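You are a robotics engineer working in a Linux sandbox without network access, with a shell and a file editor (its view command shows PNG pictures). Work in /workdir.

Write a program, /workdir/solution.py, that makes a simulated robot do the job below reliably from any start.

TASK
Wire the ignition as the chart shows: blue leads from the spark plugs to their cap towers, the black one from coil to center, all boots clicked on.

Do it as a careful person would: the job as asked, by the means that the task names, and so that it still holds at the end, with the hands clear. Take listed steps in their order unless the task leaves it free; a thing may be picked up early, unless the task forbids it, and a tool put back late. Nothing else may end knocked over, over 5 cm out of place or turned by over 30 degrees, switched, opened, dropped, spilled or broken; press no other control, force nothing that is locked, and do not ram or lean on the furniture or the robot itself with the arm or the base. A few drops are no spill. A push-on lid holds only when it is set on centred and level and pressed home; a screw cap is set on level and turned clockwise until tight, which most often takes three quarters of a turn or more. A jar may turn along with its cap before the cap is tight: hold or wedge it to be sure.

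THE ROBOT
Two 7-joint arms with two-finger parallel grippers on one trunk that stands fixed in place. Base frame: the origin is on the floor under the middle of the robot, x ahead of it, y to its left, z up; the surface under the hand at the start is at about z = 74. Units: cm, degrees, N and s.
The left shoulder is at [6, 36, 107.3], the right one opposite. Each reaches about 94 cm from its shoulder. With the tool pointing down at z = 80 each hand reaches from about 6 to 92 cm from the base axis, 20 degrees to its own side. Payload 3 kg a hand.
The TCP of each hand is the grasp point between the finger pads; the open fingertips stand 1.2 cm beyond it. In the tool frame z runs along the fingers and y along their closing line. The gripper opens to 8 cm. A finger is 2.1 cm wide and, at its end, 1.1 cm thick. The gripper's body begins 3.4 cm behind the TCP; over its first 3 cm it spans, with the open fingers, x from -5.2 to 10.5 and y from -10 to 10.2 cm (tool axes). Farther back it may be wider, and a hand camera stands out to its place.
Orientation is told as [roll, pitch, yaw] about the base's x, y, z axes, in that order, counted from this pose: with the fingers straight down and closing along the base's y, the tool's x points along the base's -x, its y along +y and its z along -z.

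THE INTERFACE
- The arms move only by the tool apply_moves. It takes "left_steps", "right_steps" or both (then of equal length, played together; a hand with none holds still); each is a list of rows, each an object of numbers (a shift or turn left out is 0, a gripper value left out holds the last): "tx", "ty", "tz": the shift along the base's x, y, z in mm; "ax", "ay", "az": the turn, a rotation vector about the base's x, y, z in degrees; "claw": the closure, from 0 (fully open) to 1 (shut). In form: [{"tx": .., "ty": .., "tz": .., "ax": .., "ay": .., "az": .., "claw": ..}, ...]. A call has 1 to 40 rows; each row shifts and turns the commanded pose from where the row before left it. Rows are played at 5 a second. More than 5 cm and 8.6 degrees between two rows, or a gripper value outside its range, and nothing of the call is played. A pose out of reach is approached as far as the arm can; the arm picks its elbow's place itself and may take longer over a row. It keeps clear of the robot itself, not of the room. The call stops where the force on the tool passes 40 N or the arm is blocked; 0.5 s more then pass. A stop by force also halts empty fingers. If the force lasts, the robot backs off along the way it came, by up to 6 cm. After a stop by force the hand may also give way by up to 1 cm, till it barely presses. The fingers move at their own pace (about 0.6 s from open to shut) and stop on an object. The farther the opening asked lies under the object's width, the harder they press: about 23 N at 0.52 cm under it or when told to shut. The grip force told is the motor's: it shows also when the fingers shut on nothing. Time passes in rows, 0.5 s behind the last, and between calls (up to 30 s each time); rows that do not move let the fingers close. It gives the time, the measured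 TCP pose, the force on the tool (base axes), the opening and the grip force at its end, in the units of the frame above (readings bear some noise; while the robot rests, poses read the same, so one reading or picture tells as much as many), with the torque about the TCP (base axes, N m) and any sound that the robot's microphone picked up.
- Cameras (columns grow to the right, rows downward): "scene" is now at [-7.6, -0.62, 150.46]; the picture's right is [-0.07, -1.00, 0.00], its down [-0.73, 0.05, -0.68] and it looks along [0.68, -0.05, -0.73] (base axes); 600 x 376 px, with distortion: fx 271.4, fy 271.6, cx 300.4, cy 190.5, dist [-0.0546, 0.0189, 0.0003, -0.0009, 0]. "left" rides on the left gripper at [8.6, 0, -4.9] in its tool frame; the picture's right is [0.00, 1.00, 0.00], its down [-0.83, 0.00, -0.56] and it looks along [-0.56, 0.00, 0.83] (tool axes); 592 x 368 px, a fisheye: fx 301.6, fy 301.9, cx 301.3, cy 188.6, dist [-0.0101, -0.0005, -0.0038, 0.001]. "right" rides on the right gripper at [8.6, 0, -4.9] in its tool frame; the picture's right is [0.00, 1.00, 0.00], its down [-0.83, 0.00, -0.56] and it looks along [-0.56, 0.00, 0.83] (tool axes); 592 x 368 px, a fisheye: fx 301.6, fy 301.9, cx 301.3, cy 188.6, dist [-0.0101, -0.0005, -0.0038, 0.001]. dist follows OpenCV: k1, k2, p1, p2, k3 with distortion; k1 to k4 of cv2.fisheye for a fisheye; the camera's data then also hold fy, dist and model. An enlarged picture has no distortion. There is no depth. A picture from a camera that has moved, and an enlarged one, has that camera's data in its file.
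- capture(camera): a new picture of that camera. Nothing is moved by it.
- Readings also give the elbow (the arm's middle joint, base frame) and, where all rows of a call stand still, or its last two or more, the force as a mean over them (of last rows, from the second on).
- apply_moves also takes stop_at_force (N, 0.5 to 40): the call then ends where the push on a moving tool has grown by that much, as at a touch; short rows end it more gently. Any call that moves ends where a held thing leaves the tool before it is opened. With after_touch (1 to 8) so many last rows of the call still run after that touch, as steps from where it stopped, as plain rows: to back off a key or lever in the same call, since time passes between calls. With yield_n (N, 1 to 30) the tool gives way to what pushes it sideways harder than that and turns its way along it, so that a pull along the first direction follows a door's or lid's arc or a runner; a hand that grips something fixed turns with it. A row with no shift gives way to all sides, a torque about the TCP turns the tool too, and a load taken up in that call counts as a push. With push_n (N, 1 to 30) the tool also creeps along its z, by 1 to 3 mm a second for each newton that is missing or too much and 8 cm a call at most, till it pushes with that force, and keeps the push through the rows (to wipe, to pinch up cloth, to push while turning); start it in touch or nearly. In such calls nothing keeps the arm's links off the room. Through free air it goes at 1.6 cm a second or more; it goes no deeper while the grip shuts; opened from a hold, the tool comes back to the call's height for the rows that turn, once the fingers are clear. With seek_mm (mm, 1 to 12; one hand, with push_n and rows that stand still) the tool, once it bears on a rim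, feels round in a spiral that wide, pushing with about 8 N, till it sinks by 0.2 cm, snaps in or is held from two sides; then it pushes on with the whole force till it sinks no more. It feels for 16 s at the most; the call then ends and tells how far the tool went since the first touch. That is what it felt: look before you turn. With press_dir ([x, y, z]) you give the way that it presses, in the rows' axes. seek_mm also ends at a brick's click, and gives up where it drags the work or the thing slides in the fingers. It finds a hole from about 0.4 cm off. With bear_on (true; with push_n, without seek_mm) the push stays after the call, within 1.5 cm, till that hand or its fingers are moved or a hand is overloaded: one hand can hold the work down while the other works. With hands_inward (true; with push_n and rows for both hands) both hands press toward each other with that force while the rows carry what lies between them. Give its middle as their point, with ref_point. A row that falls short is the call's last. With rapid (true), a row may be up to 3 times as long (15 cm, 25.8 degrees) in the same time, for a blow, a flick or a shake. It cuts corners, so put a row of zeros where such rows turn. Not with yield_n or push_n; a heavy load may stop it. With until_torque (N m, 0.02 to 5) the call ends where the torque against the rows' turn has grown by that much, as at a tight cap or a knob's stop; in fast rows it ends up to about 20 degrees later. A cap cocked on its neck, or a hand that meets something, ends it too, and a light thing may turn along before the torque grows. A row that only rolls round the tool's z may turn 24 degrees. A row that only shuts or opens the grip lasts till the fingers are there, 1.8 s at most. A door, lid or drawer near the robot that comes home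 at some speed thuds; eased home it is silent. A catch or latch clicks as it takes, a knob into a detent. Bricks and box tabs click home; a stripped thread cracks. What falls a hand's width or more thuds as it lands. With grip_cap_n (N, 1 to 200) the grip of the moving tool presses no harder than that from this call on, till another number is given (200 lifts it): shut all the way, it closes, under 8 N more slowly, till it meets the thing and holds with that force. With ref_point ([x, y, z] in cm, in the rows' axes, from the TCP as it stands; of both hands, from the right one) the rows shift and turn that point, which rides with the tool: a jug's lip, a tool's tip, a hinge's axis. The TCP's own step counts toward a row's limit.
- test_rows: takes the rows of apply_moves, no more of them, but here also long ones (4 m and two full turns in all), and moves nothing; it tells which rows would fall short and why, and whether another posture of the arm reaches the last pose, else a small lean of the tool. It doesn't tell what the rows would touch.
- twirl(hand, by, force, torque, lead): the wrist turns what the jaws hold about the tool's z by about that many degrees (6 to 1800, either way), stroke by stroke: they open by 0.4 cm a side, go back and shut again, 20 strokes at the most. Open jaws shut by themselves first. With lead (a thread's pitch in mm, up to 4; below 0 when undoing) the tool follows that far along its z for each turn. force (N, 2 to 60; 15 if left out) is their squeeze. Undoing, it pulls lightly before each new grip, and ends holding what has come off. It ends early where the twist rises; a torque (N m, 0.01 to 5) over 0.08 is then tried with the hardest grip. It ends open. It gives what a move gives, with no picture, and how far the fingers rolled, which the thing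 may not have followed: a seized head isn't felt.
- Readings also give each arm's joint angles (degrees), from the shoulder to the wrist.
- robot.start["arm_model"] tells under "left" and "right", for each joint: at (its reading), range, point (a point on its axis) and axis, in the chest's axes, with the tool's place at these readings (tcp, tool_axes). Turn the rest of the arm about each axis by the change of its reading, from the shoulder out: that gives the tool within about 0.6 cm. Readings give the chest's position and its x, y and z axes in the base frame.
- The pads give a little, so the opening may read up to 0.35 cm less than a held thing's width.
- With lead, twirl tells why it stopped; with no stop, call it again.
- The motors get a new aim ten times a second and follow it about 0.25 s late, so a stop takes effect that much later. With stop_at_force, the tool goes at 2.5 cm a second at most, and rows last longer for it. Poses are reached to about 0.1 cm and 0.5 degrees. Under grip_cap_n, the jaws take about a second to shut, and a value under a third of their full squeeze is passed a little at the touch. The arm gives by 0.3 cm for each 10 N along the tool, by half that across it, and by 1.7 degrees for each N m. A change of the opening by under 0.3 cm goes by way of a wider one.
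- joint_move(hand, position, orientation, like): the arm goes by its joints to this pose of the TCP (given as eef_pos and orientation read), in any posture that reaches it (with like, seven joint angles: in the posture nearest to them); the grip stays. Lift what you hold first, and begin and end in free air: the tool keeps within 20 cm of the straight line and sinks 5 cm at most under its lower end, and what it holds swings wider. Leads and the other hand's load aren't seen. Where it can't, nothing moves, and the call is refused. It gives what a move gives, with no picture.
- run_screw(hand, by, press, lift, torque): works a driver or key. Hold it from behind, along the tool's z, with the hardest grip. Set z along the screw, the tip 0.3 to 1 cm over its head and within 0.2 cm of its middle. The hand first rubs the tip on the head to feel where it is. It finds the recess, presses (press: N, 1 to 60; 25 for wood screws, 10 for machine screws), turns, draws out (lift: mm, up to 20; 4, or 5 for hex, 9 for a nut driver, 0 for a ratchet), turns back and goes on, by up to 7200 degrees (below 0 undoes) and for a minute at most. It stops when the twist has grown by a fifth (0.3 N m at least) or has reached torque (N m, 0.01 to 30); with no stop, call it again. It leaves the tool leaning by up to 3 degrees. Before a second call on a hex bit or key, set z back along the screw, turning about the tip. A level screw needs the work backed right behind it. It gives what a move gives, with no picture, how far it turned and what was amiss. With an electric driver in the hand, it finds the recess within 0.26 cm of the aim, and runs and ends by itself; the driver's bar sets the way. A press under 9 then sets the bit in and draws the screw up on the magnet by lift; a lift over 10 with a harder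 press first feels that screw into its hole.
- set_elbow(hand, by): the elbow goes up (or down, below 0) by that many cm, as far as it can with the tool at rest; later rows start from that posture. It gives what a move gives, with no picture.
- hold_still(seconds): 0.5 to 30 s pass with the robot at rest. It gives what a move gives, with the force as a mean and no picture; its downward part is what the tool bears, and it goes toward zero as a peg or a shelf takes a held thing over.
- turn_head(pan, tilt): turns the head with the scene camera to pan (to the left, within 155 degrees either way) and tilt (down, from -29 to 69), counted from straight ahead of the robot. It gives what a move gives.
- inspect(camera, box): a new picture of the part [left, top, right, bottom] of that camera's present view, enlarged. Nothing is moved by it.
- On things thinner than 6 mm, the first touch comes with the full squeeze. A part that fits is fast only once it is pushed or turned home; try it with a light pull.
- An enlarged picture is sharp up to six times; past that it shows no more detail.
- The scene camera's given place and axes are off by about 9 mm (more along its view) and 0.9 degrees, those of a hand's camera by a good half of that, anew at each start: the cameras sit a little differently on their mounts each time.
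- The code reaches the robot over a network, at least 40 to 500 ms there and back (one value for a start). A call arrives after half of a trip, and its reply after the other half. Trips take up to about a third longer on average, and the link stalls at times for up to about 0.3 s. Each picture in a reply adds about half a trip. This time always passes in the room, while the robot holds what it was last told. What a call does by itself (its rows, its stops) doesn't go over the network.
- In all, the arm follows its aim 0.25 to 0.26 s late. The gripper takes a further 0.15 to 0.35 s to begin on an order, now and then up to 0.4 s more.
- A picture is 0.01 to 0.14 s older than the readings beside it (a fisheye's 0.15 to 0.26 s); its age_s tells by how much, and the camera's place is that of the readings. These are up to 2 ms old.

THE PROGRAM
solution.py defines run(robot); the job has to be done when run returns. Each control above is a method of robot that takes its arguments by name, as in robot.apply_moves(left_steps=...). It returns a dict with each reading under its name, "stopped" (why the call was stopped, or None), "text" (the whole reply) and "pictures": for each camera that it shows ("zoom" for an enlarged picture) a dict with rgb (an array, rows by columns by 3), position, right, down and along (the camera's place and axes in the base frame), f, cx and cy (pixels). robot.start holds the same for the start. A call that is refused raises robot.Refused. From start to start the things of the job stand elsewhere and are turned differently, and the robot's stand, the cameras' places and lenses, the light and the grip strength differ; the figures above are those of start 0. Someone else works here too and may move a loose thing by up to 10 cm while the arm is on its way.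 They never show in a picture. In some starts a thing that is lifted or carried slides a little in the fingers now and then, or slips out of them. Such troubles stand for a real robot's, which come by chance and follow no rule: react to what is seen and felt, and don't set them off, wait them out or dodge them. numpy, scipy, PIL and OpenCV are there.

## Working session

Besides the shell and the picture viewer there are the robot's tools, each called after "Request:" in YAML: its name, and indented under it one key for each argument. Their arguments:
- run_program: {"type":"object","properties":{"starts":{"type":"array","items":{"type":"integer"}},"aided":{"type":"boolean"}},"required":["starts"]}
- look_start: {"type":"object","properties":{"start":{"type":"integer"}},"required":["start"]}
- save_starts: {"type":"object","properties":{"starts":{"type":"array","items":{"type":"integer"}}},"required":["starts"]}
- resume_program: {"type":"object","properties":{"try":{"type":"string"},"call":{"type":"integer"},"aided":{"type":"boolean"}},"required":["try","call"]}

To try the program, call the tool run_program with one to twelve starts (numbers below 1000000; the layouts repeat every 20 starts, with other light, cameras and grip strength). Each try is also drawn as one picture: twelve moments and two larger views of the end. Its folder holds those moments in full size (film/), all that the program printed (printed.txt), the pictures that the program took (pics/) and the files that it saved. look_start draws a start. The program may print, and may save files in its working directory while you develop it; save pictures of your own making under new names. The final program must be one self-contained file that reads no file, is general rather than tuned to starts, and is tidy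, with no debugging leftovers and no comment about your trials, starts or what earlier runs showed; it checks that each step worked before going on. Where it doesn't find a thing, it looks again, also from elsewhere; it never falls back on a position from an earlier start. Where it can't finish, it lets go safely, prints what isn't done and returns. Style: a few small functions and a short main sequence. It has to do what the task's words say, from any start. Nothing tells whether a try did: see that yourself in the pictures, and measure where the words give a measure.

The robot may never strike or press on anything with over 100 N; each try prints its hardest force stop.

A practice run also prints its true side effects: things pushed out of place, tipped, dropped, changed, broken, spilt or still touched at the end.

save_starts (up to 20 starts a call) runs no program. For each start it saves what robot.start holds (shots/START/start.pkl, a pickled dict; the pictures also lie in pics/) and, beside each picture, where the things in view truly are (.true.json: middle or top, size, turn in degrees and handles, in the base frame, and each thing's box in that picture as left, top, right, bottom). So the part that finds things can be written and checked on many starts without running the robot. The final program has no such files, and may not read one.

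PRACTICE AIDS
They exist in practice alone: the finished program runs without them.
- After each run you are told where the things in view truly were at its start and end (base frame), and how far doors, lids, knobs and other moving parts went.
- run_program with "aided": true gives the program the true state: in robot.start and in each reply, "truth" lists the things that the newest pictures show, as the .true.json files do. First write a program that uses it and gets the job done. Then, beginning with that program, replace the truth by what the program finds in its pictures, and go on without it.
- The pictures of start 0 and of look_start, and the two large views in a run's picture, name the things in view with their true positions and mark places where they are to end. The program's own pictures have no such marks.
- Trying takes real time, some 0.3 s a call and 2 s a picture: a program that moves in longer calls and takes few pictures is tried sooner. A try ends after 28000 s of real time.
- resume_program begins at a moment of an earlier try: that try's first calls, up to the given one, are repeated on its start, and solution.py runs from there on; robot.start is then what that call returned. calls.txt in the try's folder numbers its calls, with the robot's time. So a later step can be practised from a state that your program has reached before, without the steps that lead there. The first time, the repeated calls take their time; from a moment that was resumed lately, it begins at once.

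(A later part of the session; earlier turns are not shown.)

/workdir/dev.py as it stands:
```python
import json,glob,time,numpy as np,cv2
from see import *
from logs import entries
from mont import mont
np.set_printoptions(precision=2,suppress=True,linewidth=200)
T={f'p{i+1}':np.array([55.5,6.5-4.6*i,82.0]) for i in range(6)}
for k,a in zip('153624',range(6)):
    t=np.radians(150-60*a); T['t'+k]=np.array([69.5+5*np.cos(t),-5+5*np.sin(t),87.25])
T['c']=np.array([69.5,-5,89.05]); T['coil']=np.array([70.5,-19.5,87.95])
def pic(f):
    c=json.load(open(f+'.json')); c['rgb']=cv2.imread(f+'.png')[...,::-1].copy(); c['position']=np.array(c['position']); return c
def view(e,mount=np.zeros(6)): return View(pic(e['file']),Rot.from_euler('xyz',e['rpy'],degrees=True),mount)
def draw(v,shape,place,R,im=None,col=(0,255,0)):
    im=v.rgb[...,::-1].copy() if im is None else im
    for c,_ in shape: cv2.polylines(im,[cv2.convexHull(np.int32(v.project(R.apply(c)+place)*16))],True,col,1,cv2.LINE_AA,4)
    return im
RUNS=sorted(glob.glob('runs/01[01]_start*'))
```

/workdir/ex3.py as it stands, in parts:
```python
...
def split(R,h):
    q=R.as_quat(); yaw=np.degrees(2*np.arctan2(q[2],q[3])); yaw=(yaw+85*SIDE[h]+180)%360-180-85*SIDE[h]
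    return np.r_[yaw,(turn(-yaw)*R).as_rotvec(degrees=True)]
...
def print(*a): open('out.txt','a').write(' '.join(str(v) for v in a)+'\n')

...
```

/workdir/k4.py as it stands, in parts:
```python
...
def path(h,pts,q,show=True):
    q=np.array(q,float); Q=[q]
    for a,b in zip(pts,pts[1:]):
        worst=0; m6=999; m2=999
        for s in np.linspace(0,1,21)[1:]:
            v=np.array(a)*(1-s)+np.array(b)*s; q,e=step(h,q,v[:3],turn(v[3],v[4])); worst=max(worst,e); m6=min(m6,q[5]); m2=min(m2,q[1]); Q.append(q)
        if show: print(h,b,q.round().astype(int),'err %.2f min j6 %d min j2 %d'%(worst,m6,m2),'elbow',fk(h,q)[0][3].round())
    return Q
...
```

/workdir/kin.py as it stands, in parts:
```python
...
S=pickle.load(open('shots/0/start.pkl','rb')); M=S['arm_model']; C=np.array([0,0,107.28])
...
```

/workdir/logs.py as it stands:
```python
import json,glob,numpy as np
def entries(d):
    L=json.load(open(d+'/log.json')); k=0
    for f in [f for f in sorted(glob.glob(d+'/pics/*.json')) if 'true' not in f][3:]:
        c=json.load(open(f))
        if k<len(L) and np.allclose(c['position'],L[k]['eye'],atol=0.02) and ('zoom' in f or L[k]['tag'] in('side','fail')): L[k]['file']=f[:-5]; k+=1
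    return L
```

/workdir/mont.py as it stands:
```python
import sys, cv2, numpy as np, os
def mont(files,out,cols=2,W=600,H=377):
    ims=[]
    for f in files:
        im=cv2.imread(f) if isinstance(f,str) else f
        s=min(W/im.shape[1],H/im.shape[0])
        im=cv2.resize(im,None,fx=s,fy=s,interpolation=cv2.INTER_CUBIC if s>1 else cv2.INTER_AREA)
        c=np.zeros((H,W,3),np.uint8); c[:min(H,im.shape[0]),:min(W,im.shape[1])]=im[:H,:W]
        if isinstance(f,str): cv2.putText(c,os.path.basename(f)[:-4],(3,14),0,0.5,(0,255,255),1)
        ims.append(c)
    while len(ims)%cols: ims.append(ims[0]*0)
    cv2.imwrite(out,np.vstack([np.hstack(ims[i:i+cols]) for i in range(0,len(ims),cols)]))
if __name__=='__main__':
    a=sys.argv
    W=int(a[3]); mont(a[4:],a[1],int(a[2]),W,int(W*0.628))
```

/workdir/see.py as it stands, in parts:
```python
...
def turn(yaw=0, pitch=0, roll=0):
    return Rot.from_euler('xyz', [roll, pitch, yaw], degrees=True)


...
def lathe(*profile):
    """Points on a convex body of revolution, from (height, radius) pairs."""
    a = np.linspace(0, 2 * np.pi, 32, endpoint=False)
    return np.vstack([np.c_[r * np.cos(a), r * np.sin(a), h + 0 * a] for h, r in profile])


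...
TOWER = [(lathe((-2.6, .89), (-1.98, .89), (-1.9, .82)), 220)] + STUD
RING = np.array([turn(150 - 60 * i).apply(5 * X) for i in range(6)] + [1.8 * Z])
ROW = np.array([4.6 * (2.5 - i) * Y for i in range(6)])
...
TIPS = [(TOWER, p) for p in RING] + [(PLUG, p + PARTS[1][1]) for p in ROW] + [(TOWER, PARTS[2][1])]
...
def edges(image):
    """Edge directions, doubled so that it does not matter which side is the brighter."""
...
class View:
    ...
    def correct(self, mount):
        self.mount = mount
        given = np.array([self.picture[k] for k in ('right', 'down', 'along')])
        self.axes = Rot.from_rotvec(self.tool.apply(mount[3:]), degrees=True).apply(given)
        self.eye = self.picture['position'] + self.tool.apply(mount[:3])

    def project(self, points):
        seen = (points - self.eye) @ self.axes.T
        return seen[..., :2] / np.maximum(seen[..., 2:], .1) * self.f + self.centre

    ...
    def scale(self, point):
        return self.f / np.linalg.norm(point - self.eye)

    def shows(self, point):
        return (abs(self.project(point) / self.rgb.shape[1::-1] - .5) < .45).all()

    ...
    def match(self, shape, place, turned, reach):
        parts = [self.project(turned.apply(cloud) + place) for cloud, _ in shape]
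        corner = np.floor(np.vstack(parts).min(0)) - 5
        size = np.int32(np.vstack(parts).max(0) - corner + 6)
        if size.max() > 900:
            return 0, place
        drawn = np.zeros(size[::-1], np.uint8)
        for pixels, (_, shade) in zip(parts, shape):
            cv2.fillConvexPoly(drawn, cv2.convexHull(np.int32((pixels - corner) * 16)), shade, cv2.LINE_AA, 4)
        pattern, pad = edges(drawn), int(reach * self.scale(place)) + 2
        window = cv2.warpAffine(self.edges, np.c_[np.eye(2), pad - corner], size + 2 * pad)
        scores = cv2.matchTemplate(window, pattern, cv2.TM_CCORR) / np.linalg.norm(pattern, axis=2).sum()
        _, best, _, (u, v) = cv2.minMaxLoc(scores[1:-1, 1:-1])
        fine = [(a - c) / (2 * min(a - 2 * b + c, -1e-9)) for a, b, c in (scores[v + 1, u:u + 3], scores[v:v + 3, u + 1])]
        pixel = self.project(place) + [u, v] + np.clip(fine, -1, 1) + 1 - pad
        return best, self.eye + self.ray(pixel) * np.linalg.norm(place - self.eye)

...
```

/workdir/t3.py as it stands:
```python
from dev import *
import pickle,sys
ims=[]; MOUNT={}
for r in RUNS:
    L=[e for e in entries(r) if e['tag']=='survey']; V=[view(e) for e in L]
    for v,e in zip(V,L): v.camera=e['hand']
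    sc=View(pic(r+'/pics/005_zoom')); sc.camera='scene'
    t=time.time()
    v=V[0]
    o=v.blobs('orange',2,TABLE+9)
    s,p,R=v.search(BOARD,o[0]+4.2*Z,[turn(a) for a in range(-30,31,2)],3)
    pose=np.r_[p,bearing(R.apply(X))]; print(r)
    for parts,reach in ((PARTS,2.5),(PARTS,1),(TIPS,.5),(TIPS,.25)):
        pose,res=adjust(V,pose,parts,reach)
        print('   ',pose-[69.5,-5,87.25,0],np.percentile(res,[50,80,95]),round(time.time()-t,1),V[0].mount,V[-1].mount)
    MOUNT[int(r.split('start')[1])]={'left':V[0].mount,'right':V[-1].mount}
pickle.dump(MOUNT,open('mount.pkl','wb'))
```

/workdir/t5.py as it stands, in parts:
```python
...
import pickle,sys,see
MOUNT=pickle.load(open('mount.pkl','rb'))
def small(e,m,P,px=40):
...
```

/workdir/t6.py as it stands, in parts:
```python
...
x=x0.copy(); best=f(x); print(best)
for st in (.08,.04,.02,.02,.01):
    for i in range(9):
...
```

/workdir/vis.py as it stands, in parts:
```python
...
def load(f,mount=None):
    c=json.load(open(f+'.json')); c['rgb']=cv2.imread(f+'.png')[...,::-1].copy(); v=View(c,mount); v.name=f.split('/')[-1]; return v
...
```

View /workdir/v/a.png

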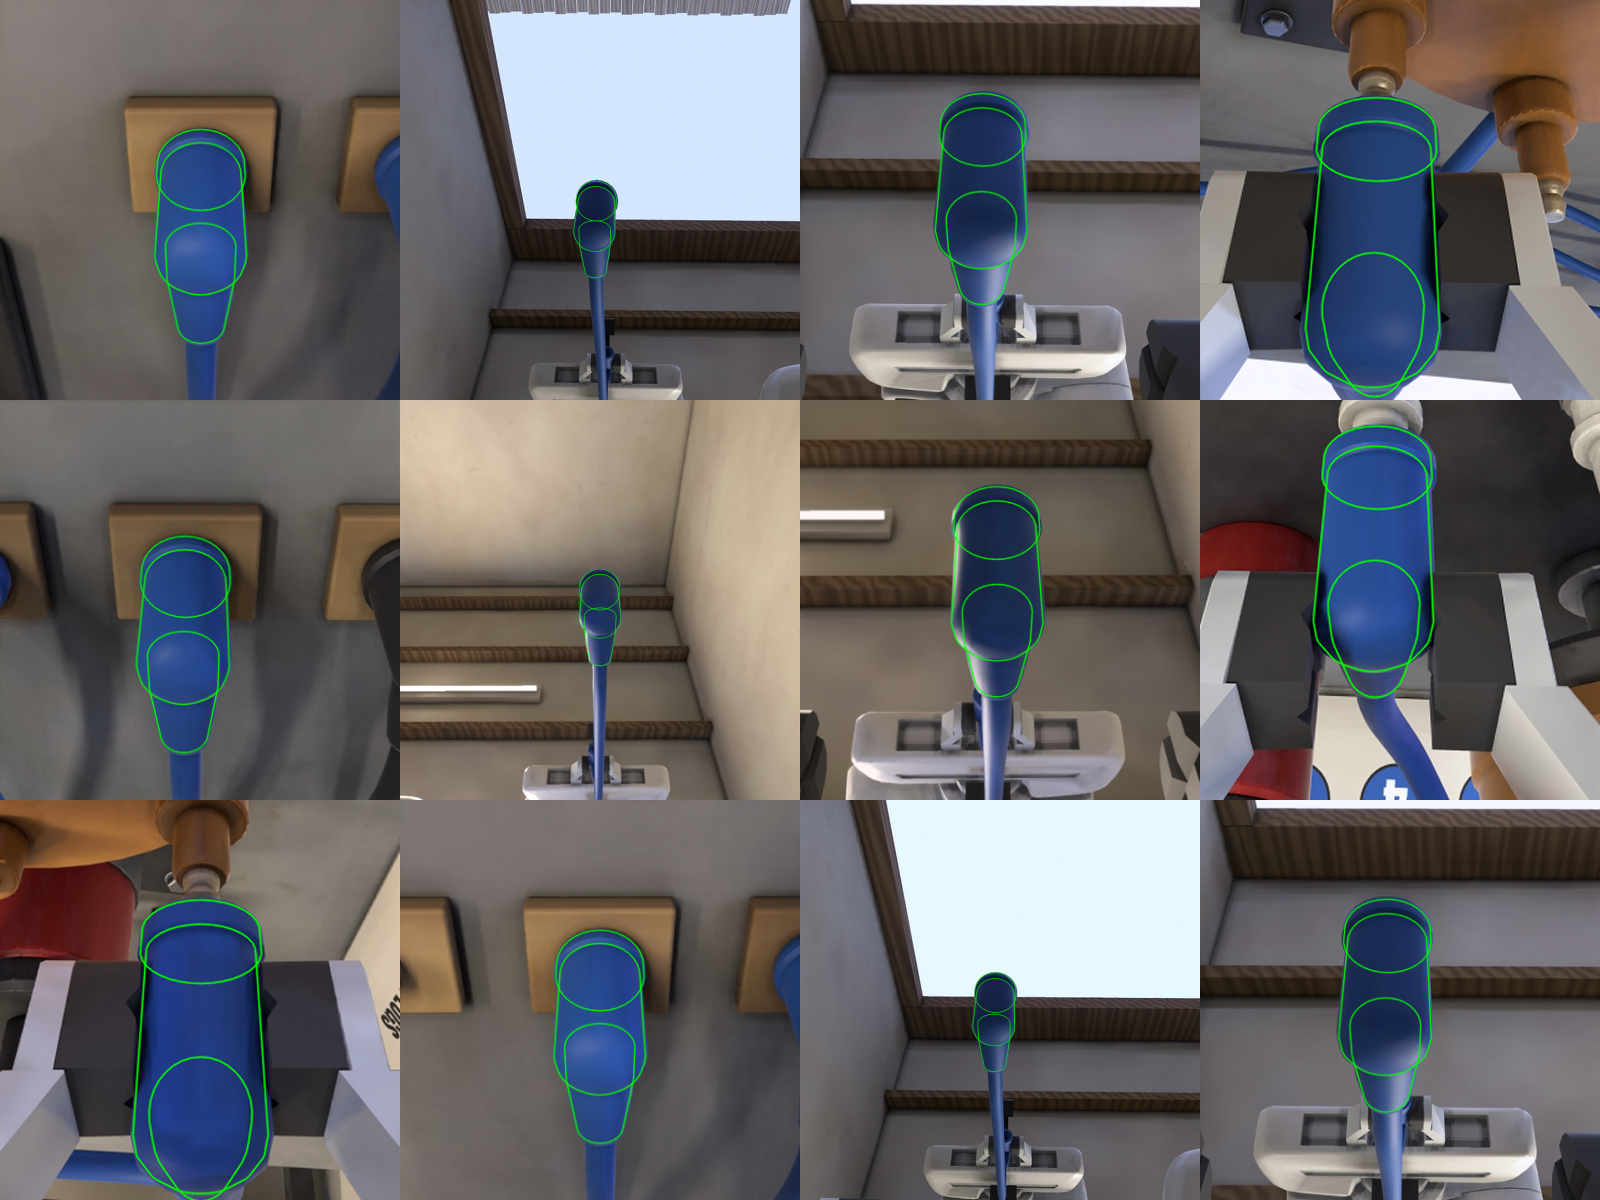

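```bash
cd /workdir && python3 - <<'E'
s=open('see.py').read()
s=s.replace("drawn = np.zeros(size[::-1], np.uint8)","drawn = np.zeros(4 * size[::-1], np.uint8)")
s=s.replace("cv2.convexHull(np.int32((pixels - corner) * 16)), shade, cv2.LINE_AA, 4)","cv2.convexHull(np.int32((pixels - corner) * 4 + 2)), shade)")
s=s.replace("pattern, pad = edges(drawn), int","pattern, pad = edges(cv2.resize(drawn, size, interpolation=cv2.INTER_AREA)), int")
open('see.py','w').write(s)
E
sed -i 's/x0=np.array(.*/x0=np.array([.98,.36,.89,2.88,3.48,.7,.52,2.4,2.6,0])/; s/for st in (.08,.04,.02,.02,.01)/for st in (.04,.02,.01)/' t6.py
(python3 t3.py | awk 'NR%5==0' ; python3 t6.py)
```

```text
    [-0.02 -0.07 -0.12  0.05] [0.97 2.23 3.52] 6.6 [-0.08 -0.14 -0.8   0.02 -0.51 -0.62] [ 0.31  0.31  0.09 -0.11 -0.72  0.34]
    [-0.06 -0.05 -0.07  0.1 ] [0.79 1.88 3.11] 6.4 [-0.07 -0.07  0.53  1.07  0.2   0.07] [-0.   -0.2  -0.23 -0.07 -1.09  0.16]
    [-0.05  0.02 -0.1   0.06] [0.92 2.06 3.78] 6.2 [ 0.13 -0.78  0.1  -0.39 -0.5   0.03] [-0.27  0.17 -0.14 -0.53 -0.68  0.14]
    [-0.05  0.09 -0.13  0.3 ] [0.75 2.06 3.2 ] 7.2 [-0.19  0.2  -0.6  -0.23 -0.16  0.56] [ 0.59 -0.47 -0.84  0.38 -0.26  0.21]
    [ 0.02 -0.05 -0.09  0.04] [0.79 1.88 3.38] 6.9 [-0.14  0.02 -0.37 -0.09 -0.81  0.08] [-0.12  0.24 -0.47 -0.24 -0.28  0.46]
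    [-0.04  0.07 -0.13  0.05] [0.76 1.83 3.79] 5.5 [-0.33  0.07 -0.17 -0.36 -0.94  0.37] [ 0.16 -0.38 -0.62 -0.77 -0.47  0.09]
    [-0.06 -0.01 -0.11  0.09] [0.8  2.   3.38] 5.6 [-0.73 -0.1  -0.04 -0.17 -0.76  0.36] [ 0.01  0.7  -0.76  0.15 -0.78  0.09]
    [-0.08  0.04 -0.13 -0.08] [0.91 2.07 4.12] 5.4 [ 0.23  0.04  0.08 -0.45 -0.92  0.28] [-0.29 -0.01  0.03 -0.27 -1.13 -0.58]
    [ 0.05 -0.08 -0.15 -0.02] [0.78 1.93 3.12] 4.9 [-0.27 -0.23 -0.58 -0.18 -0.93  0.08] [ 0.15 -0.49 -0.3  -0.37 -0.67  0.08]
    [-0.01 -0.08 -0.1  -0.1 ] [0.73 1.68 2.81] 5.6 [ 0.16 -0.44 -0.4   0.12 -1.13 -0.35] [-0.13 -0.32  0.4   0.59 -0.64  0.05]
    [-0.04  0.07 -0.15  0.02] [0.77 2.12 3.89] 5.8 [-0.49 -0.69 -0.08 -0.35 -0.52 -0.07] [-0.34  0.03  0.05  0.13 -0.65  0.3 ]
48
-0.5820617439846197
0.04 [0.98 0.36 0.89 2.88 3.48 0.7  0.52 2.4  2.6  0.  ] -0.5820617439846197
0.02 [0.98 0.36 0.89 2.86 3.48 0.7  0.5  2.42 2.6  0.  ] -0.583678741628925
0.01 [0.98 0.36 0.88 2.88 3.48 0.7  0.5  2.43 2.6  0.  ] -0.5853619606544574
pick [-0.04  0.04 -0.03]
hang [-0.05 -0.02 -0.04]
hover [-0.05  0.04 -0.09]
```

```bash
cd /workdir && cat > t7.py <<'E'
from dev import *
import pickle
MOUNT=pickle.load(open('mount.pkl','rb'))
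r='runs/011_start3'; L=[e for e in entries(r) if e['tag']=='survey']
V=[view(e,MOUNT[3][e['hand']]) for e in L]
c=np.array([69.52,-5.05,87.16]); ims=[]
for v in V[:4]+V[6:]:
    for sh,o in [TIPS[i] for i in (0,1,2,4,6,7,9,11,12,13)]:
        p=c+o; uv=v.project(p-Z); k=160/(3.6*v.scale(p))
        im=cv2.warpAffine(v.rgb,np.float32([[k,0,80-k*uv[0]],[0,k,80-k*uv[1]]]),(160,160),flags=cv2.INTER_CUBIC)[...,::-1].copy()
        for cl,_ in sh: cv2.polylines(im,[cv2.convexHull(np.int32(((v.project(cl+p)-uv)*k+80)*16))],True,(0,255,0),1,cv2.LINE_AA,4)
        if v.shows(p):
            s,q=v.match(sh,p,turn(),.4); d=(v.project(q)-v.project(p))/v.scale(p)
            cv2.putText(im,f'{s:.2f} {d[0]:.2f} {d[1]:.2f}',(2,12),0,.42,(0,255,255))
        ims.append(im)
mont(ims,'v/a.png',10,160,160)
E
python3 t7.py
```

```text
(no output)
```

View /workdir/v/a.png

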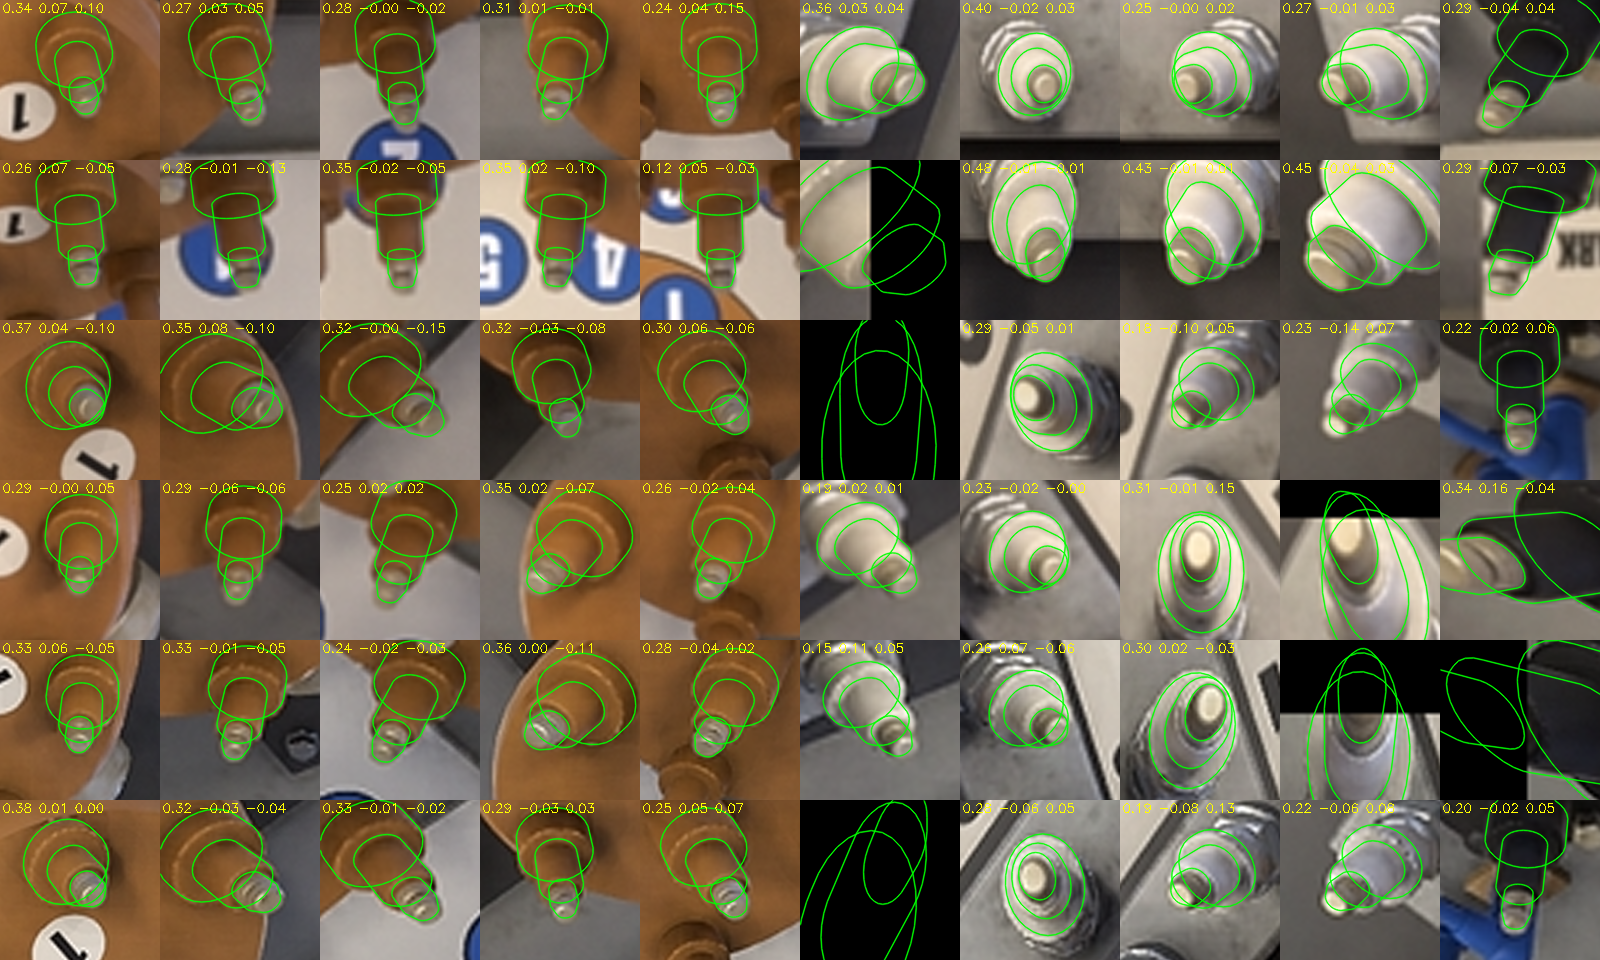

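```bash
cd /workdir && cat > t8.py <<'E'
from dev import *
import pickle
MOUNT=pickle.load(open('mount.pkl','rb'))
def model(g):
    ring=RING*[g[0]/5,g[0]/5,g[1]/1.8]
    return np.vstack([ring,ROW*g[2]/4.6+[g[3],0,g[4]],g[5:8]])
g0=np.array([5,1.8,4.6,-14,-5.2,1,-14.5,.7]); G=[]
for r in RUNS:
    st=int(r.split('start')[1]); L=[e for e in entries(r) if e['tag']=='survey']
    V=[view(e,MOUNT[st][e['hand']]) for e in L]; hs=[e['hand']=='right' for e in L]
    x=np.r_[69.5,-5,87.15,0,MOUNT[st]['left'],MOUNT[st]['right'],g0]
    for it in range(2):
        seen=[]
        for v,h in zip(V,hs):
            for i,(o,(sh,_)) in enumerate(zip(model(x[16:]),TIPS)):
                p=x[:3]+turn(x[3]).apply(o)
                if v.shows(p): s,q=v.match(sh,p,turn(),.3); seen.append((v,i,v.project(q),s/v.scale(p)))
        def f(x):
            for v,h in zip(V,hs): v.correct(x[4+6*h:10+6*h])
            P=x[:3]+turn(x[3]).apply(model(x[16:]))
            return np.concatenate([(v.project(P[i])-uv)*w/.01 for v,i,uv,w in seen]+[x[4:16]/1.5])
        x=least_squares(f,x,loss='cauchy').x; res=f(x)
    G.append(x); print(x,np.percentile(abs(res),[50,80]))
print(np.mean(G,0)); print(np.std(G,0))
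E
python3 t8.py | tail -4
```

```text
[ 69.53  -5.08  87.01  -0.09   0.26  -0.44  -0.42   0.15  -0.84  -0.38  -0.05  -0.3    0.37   0.58  -0.44   0.     5.01   1.9    4.57 -14.05  -4.95   0.92 -14.48   0.78] [0.51 1.45]
[ 69.6   -4.95  86.97  -0.04  -0.4   -0.74   0.13  -0.29  -0.04  -0.09  -0.3   -0.03   0.24   0.27  -0.38   0.21   5.06   1.98   4.63 -14.22  -4.99   0.79 -14.6    0.84] [0.65 2.04]
[ 69.55  -5.    87.     0.08  -0.11  -0.21  -0.13  -0.05  -0.37   0.08   0.06  -0.04  -0.18  -0.08  -0.4    0.11   5.03   1.95   4.61 -14.12  -4.99   0.9  -14.57   0.8 ]
[0.05 0.04 0.06 0.14 0.26 0.31 0.37 0.4  0.37 0.28 0.27 0.36 0.37 0.39 0.28 0.32 0.03 0.03 0.02 0.08 0.04 0.06 0.07 0.05]
```

```bash
cd /workdir && python3 - <<'E'
s=open('see.py').read()
a=s.index("BOOT = "); b=s.index("RING = ")
s=s[:a]+'''BOOT = [(lathe((0, .98), (.36, .98)), 220),
        (lathe((.36, .89), (2.87, .89), (3.1, .82), (3.3, .63), (3.43, .35), (3.47, .08)), 220),
        (lathe((0, .7), (.8, .7), (2.3, .5), (2.4, .38))[:, ::-1] + 2.6 * Z, 220)]
STUD = [(lathe((-2, .5), (-.85, .5), (-.73, .42)), 20), (lathe((-.73, .3), (-.27, .315), (0, .22)), 220)]
PLUG = [(lathe((-2.15, .75), (-1.9, .75)), 220)] + STUD
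TOWER = [(lathe((-2.9, .89), (-2.1, .89), (-2, .82)), 220)] + STUD
'''+s[b:]
s=s.replace("[1.8 * Z]","[1.9 * Z]").replace("-5.2]","-5.1]")
open('see.py','w').write(s)
E
python3 t3.py | awk 'NR%5==0' ; python3 t5.py
```

```text
    [-0.03 -0.03 -0.06  0.23] [0.57 1.64 2.47] 5.4 [ 0.11 -0.14 -0.71  0.04  0.04 -0.48] [ 0.5   0.32  0.16 -0.15 -0.18  0.5 ]
    [-0.07 -0.03 -0.02  0.24] [0.72 1.55 2.53] 5.8 [ 0.07 -0.09  0.6   1.1   0.61  0.17] [ 0.14 -0.19 -0.18 -0.13 -0.64  0.25]
    [-0.05  0.02  0.01  0.05] [0.61 1.54 2.88] 6.1 [ 0.26 -0.82  0.22 -0.29 -0.16  0.05] [-0.04  0.17  0.01 -0.54 -0.07  0.12]
    [-0.05  0.06 -0.04  0.27] [0.66 1.62 2.62] 6.2 [-0.    0.16 -0.49 -0.17  0.33  0.58] [ 0.81 -0.49 -0.7   0.38  0.34  0.17]
    [ 0.01 -0.04 -0.01  0.04] [0.61 1.45 2.25] 5.5 [ 0.09  0.01 -0.24 -0.05 -0.18  0.04] [ 0.06  0.29 -0.36 -0.36  0.22  0.44]
    [-0.04  0.06 -0.04 -0.03] [0.69 1.7  2.46] 6.2 [-0.12  0.11 -0.04 -0.44 -0.39  0.25] [ 0.37 -0.38 -0.5  -0.7   0.07  0.  ]
    [-0.07 -0.   -0.03  0.14] [0.6  1.37 2.88] 5.9 [-0.54 -0.1   0.09 -0.19 -0.23  0.4 ] [ 0.21  0.69 -0.63  0.17 -0.21  0.1 ]
    [-0.09  0.01 -0.04 -0.18] [0.7  1.78 3.01] 6.1 [ 0.41 -0.    0.18 -0.33 -0.45  0.23] [-0.07 -0.04  0.18 -0.18 -0.54 -0.68]
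    [ 0.03 -0.02 -0.1   0.24] [0.58 1.68 2.65] 5.6 [-0.08 -0.21 -0.49 -0.21 -0.35  0.29] [ 0.33 -0.48 -0.23 -0.4  -0.14  0.32]
    [-0.02 -0.05 -0.03  0.07] [0.6  1.41 2.3 ] 6.4 [ 0.35 -0.46 -0.31  0.2  -0.6  -0.21] [ 0.04 -0.31  0.48  0.53 -0.16  0.19]
    [-0.05  0.02 -0.06 -0.18] [0.81 1.74 2.7 ] 6.4 [-0.25 -0.69  0.08 -0.38  0.19 -0.19] [-0.13 -0.02  0.19  0.28 -0.09  0.09]
pick 10 mean [0.64 0.06 0.04 0.01 0.17 0.07 0.16 1.95] sd [0.01 0.02 0.06 0.03 0.3  0.24 0.16 0.21] min score 0.63
held 30 mean [ 0.54  0.2   0.02 -0.1  -0.03  2.89 -2.14  2.07] sd [0.04 0.24 0.06 0.11 0.94 3.87 4.32 0.24] min score 0.44
hang1 10 mean [ 0.64  0.09 -0.01 -0.06 -0.26 -0.36 -0.12  2.23] sd [0.02 0.07 0.05 0.1  0.92 1.15 0.71 0.34] min score 0.59
hang0 10 mean [ 0.57  0.09 -0.   -0.06 -0.11  0.04 -0.34  2.08] sd [0.01 0.06 0.06 0.11 0.89 0.65 0.45 0.32] min score 0.56
caught 10 mean [ 0.56  0.39 -0.06 -0.28 -0.1   2.01 -8.41  2.36] sd [0.02 0.18 0.08 0.2  0.41 1.52 4.05 0.36] min score 0.54
hover 21 mean [ 0.56  0.16  0.03 -0.1   0.03  4.13 -1.47  2.02] sd [0.04 0.1  0.09 0.09 0.72 2.33 4.64 0.27] min score 0.47
```

```bash
cd /workdir && cat runs/011_start4/pics/004_zoom.json; echo; cat runs/011_start4/pics/003_scene.json; echo; cat runs/011_start4/pics/008_left.json; echo; python3 - <<'E'
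from k4 import *
import pickle
print({k:(v if k!='rgb' else 0) for k,v in S['pictures']['left'].items()})
q0=[39,48,-22,63,17,71,-116]
for be in (-105,-90,-80):
  for L in (-7,-3):
    o=turn(be).apply([1,0,0]); print(be,L)
    path('left',[[74.5,2.5,97,-135,L],[70.8,-7.5,102.3,(be-135)/2,L],[73.8+2*o[0],-7.5+2*o[1],96.3,be,L],[73.8,-7.5,92.3,be,L],[73.8,-7.5,87.5,be,L],[73.8,-7.5,96,be,L],[68,-3,104,be,L]],q0)
E
```

```text
{"position": [-7.57, -0.93, 150.55], "right": [-0.1051, -0.9945, 0.0], "down": [-0.7227, 0.0764, -0.6869], "along": [0.6831, -0.0722, -0.7268], "f": 970.5, "cx": 317.3, "cy": 442.7, "age_s": 0.035}
{"position": [-7.57, -0.93, 150.55], "right": [-0.1051, -0.9945, 0.0], "down": [-0.7227, 0.0764, -0.6869], "along": [0.6831, -0.0722, -0.7268], "f": 300.8, "cx": 300.4, "cy": 190.5, "fy": 300.9, "dist": [-0.0546, 0.0189, 0.0003, -0.0009, 0], "model": "radial", "age_s": 0.039}
{"position": [57.29, 24.16, 104.74], "right": [0.001, 1.0, 0.0004], "down": [0.8273, -0.001, 0.5618], "along": [0.5618, -0.0003, -0.8273], "f": 301.6, "cx": 301.3, "cy": 188.6, "fy": 301.9, "dist": [-0.0101, -0.0005, -0.0038, 0.001], "model": "fisheye", "age_s": 0.216}
{'position': array([ 52.42,  17.17, 116.34]), 'right': array([-0.,  1.,  0.]), 'down': array([0.83, 0.  , 0.56]), 'along': array([ 0.56,  0.  , -0.83]), 'f': 301.6, 'cx': 301.3, 'cy': 188.6, 'fy': 301.9, 'dist': array([-0.01, -0.  , -0.  ,  0.  ]), 'model': 'fisheye', 'age_s': 0.188, 'rgb': 0}
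-105 -7
left [70.8, -7.5, 102.3, -120.0, -7] [ 41  53 -19  46  23  83 -94] err 0.01 min j6 76 min j2 50 elbow [ 30.  18. 120.]
left [np.float64(73.28236190979496), np.float64(-9.431851652578137), 96.3, -105, -7] [ 34  68  -6  27  12  83 -74] err 0.22 min j6 82 min j2 53 elbow [ 33.  19. 111.]
left [73.8, -7.5, 92.3, -105, -7] [ 31  62  -1  43   8  73 -76] err 0.17 min j6 73 min j2 62 elbow [ 33.  19. 115.]
left [73.8, -7.5, 87.5, -105, -7] [ 32  65  -1  45   8  68 -77] err 0.00 min j6 68 min j2 62 elbow [ 33.  19. 113.]
left [73.8, -7.5, 96, -105, -7] [ 31  62  -1  38   7  78 -75] err 0.01 min j6 68 min j2 61 elbow [ 33.  20. 115.]
left [68, -3, 104, -105, -7] [ 31  35  -1  74   8  70 -77] err 0.03 min j6 69 min j2 34 elbow [ 27.  23. 129.]
-105 -3
left [70.8, -7.5, 102.3, -120.0, -3] [ 43  54 -21  46  20  83 -93] err 0.01 min j6 73 min j2 49 elbow [ 30.  18. 120.]
left [np.float64(73.28236190979496), np.float64(-9.431851652578137), 96.3, -105, -3] [ 33  70   0  22   3  86 -72] err 0.91 min j6 83 min j2 54 elbow [ 33.  18. 110.]
left [73.8, -7.5, 92.3, -105, -3] [ 31  65   3  37   0  77 -73] err 0.80 min j6 76 min j2 65 elbow [ 33.  19. 113.]
left [73.8, -7.5, 87.5, -105, -3] [ 31  67   3  40   0  71 -73] err 0.00 min j6 71 min j2 65 elbow [ 34.  19. 112.]
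left [73.8, -7.5, 96, -105, -3] [ 31  68   3  27   0  84 -73] err 0.08 min j6 71 min j2 65 elbow [ 33.  19. 111.]
left [68, -3, 104, -105, -3] [ 29  35   3  72   1  72 -74] err 0.03 min j6 71 min j2 35 elbow [ 28.  23. 128.]
-90 -7
left [70.8, -7.5, 102.3, -112.5, -7] [ 42  52 -21  49  23  81 -87] err 0.01 min j6 76 min j2 50 elbow [ 30.  18. 121.]
left [np.float64(73.8), np.float64(-9.5), 96.3, -90, -7] [ 37  69 -16  26  21  82 -61] err 0.12 min j6 79 min j2 52 elbow [ 33.  18. 111.]
left [73.8, -7.5, 92.3, -90, -7] [ 39  60 -17  48  22  70 -66] err 0.05 min j6 70 min j2 60 elbow [ 32.  18. 116.]
left [73.8, -7.5, 87.5, -90, -7] [ 40  64 -16  50  23  66 -67] err 0.00 min j6 65 min j2 60 elbow [ 32.  18. 114.]
left [73.8, -7.5, 96, -90, -7] [ 39  59 -17  45  22  74 -65] err 0.00 min j6 65 min j2 59 elbow [ 32.  18. 117.]
left [68, -3, 104, -90, -7] [ 46  35 -20  76  19  69 -68] err 0.02 min j6 68 min j2 34 elbow [ 25.  21. 129.]
-90 -3
left [70.8, -7.5, 102.3, -112.5, -3] [ 44  53 -22  47  21  82 -86] err 0.01 min j6 73 min j2 49 elbow [ 30.  18. 120.]
left [np.float64(73.8), np.float64(-9.5), 96.3, -90, -3] [ 33  70   1  23   2  85 -57] err 1.21 min j6 82 min j2 53 elbow [ 33.  18. 110.]
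left [73.8, -7.5, 92.3, -90, -3] [ 31  63   2  41   0  74 -58] err 1.13 min j6 74 min j2 63 elbow [ 33.  19. 114.]
left [73.8, -7.5, 87.5, -90, -3] [ 31  66   2  43   0  69 -58] err 0.00 min j6 69 min j2 63 elbow [ 33.  19. 113.]
left [73.8, -7.5, 96, -90, -3] [ 31  63   2  35   0  80 -58] err 0.01 min j6 69 min j2 62 elbow [ 33.  19. 114.]
left [68, -3, 104, -90, -3] [ 30  35   3  73   1  70 -59] err 0.02 min j6 70 min j2 34 elbow [ 27.  23. 129.]
-80 -7
left [70.8, -7.5, 102.3, -107.5, -7] [ 43  51 -22  51  24  80 -82] err 0.01 min j6 76 min j2 49 elbow [ 30.  18. 121.]
left [np.float64(74.14729635533386), np.float64(-9.469615506024416), 96.3, -80, -7] [ 38  69 -21  26  25  81 -52] err 0.06 min j6 78 min j2 51 elbow [ 33.  18. 111.]
left [73.8, -7.5, 92.3, -80, -7] [ 43  60 -24  51  28  69 -58] err 0.03 min j6 68 min j2 60 elbow [ 31.  17. 116.]
left [73.8, -7.5, 87.5, -80, -7] [ 43  63 -23  52  29  64 -59] err 0.00 min j6 64 min j2 60 elbow [ 31.  17. 115.]
left [73.8, -7.5, 96, -80, -7] [ 43  59 -24  48  27  73 -57] err 0.00 min j6 64 min j2 58 elbow [ 31.  17. 117.]
left [68, -3, 104, -80, -7] [ 52  36 -29  77  24  68 -60] err 0.01 min j6 67 min j2 35 elbow [ 24.  19. 129.]
-80 -3
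left [70.8, -7.5, 102.3, -107.5, -3] [ 44  53 -23  48  21  82 -81] err 0.01 min j6 73 min j2 49 elbow [ 30.  18. 120.]
left [np.float64(74.14729635533386), np.float64(-9.469615506024416), 96.3, -80, -3] [ 33  71   1  22   2  85 -47] err 1.44 min j6 81 min j2 53 elbow [ 33.  18. 110.]
left [73.8, -7.5, 92.3, -80, -3] [ 31  62   2  43   0  73 -48] err 1.22 min j6 72 min j2 62 elbow [ 33.  19. 115.]
left [73.8, -7.5, 87.5, -80, -3] [ 31  65   2  45   0  68 -48] err 0.00 min j6 68 min j2 62 elbow [ 33.  19. 113.]
left [73.8, -7.5, 96, -80, -3] [ 31  62   2  38   0  78 -48] err 0.01 min j6 68 min j2 61 elbow [ 33.  19. 115.]
left [68, -3, 104, -80, -3] [ 30  34   2  74   1  70 -48] err 0.03 min j6 69 min j2 34 elbow [ 27.  23. 129.]
```

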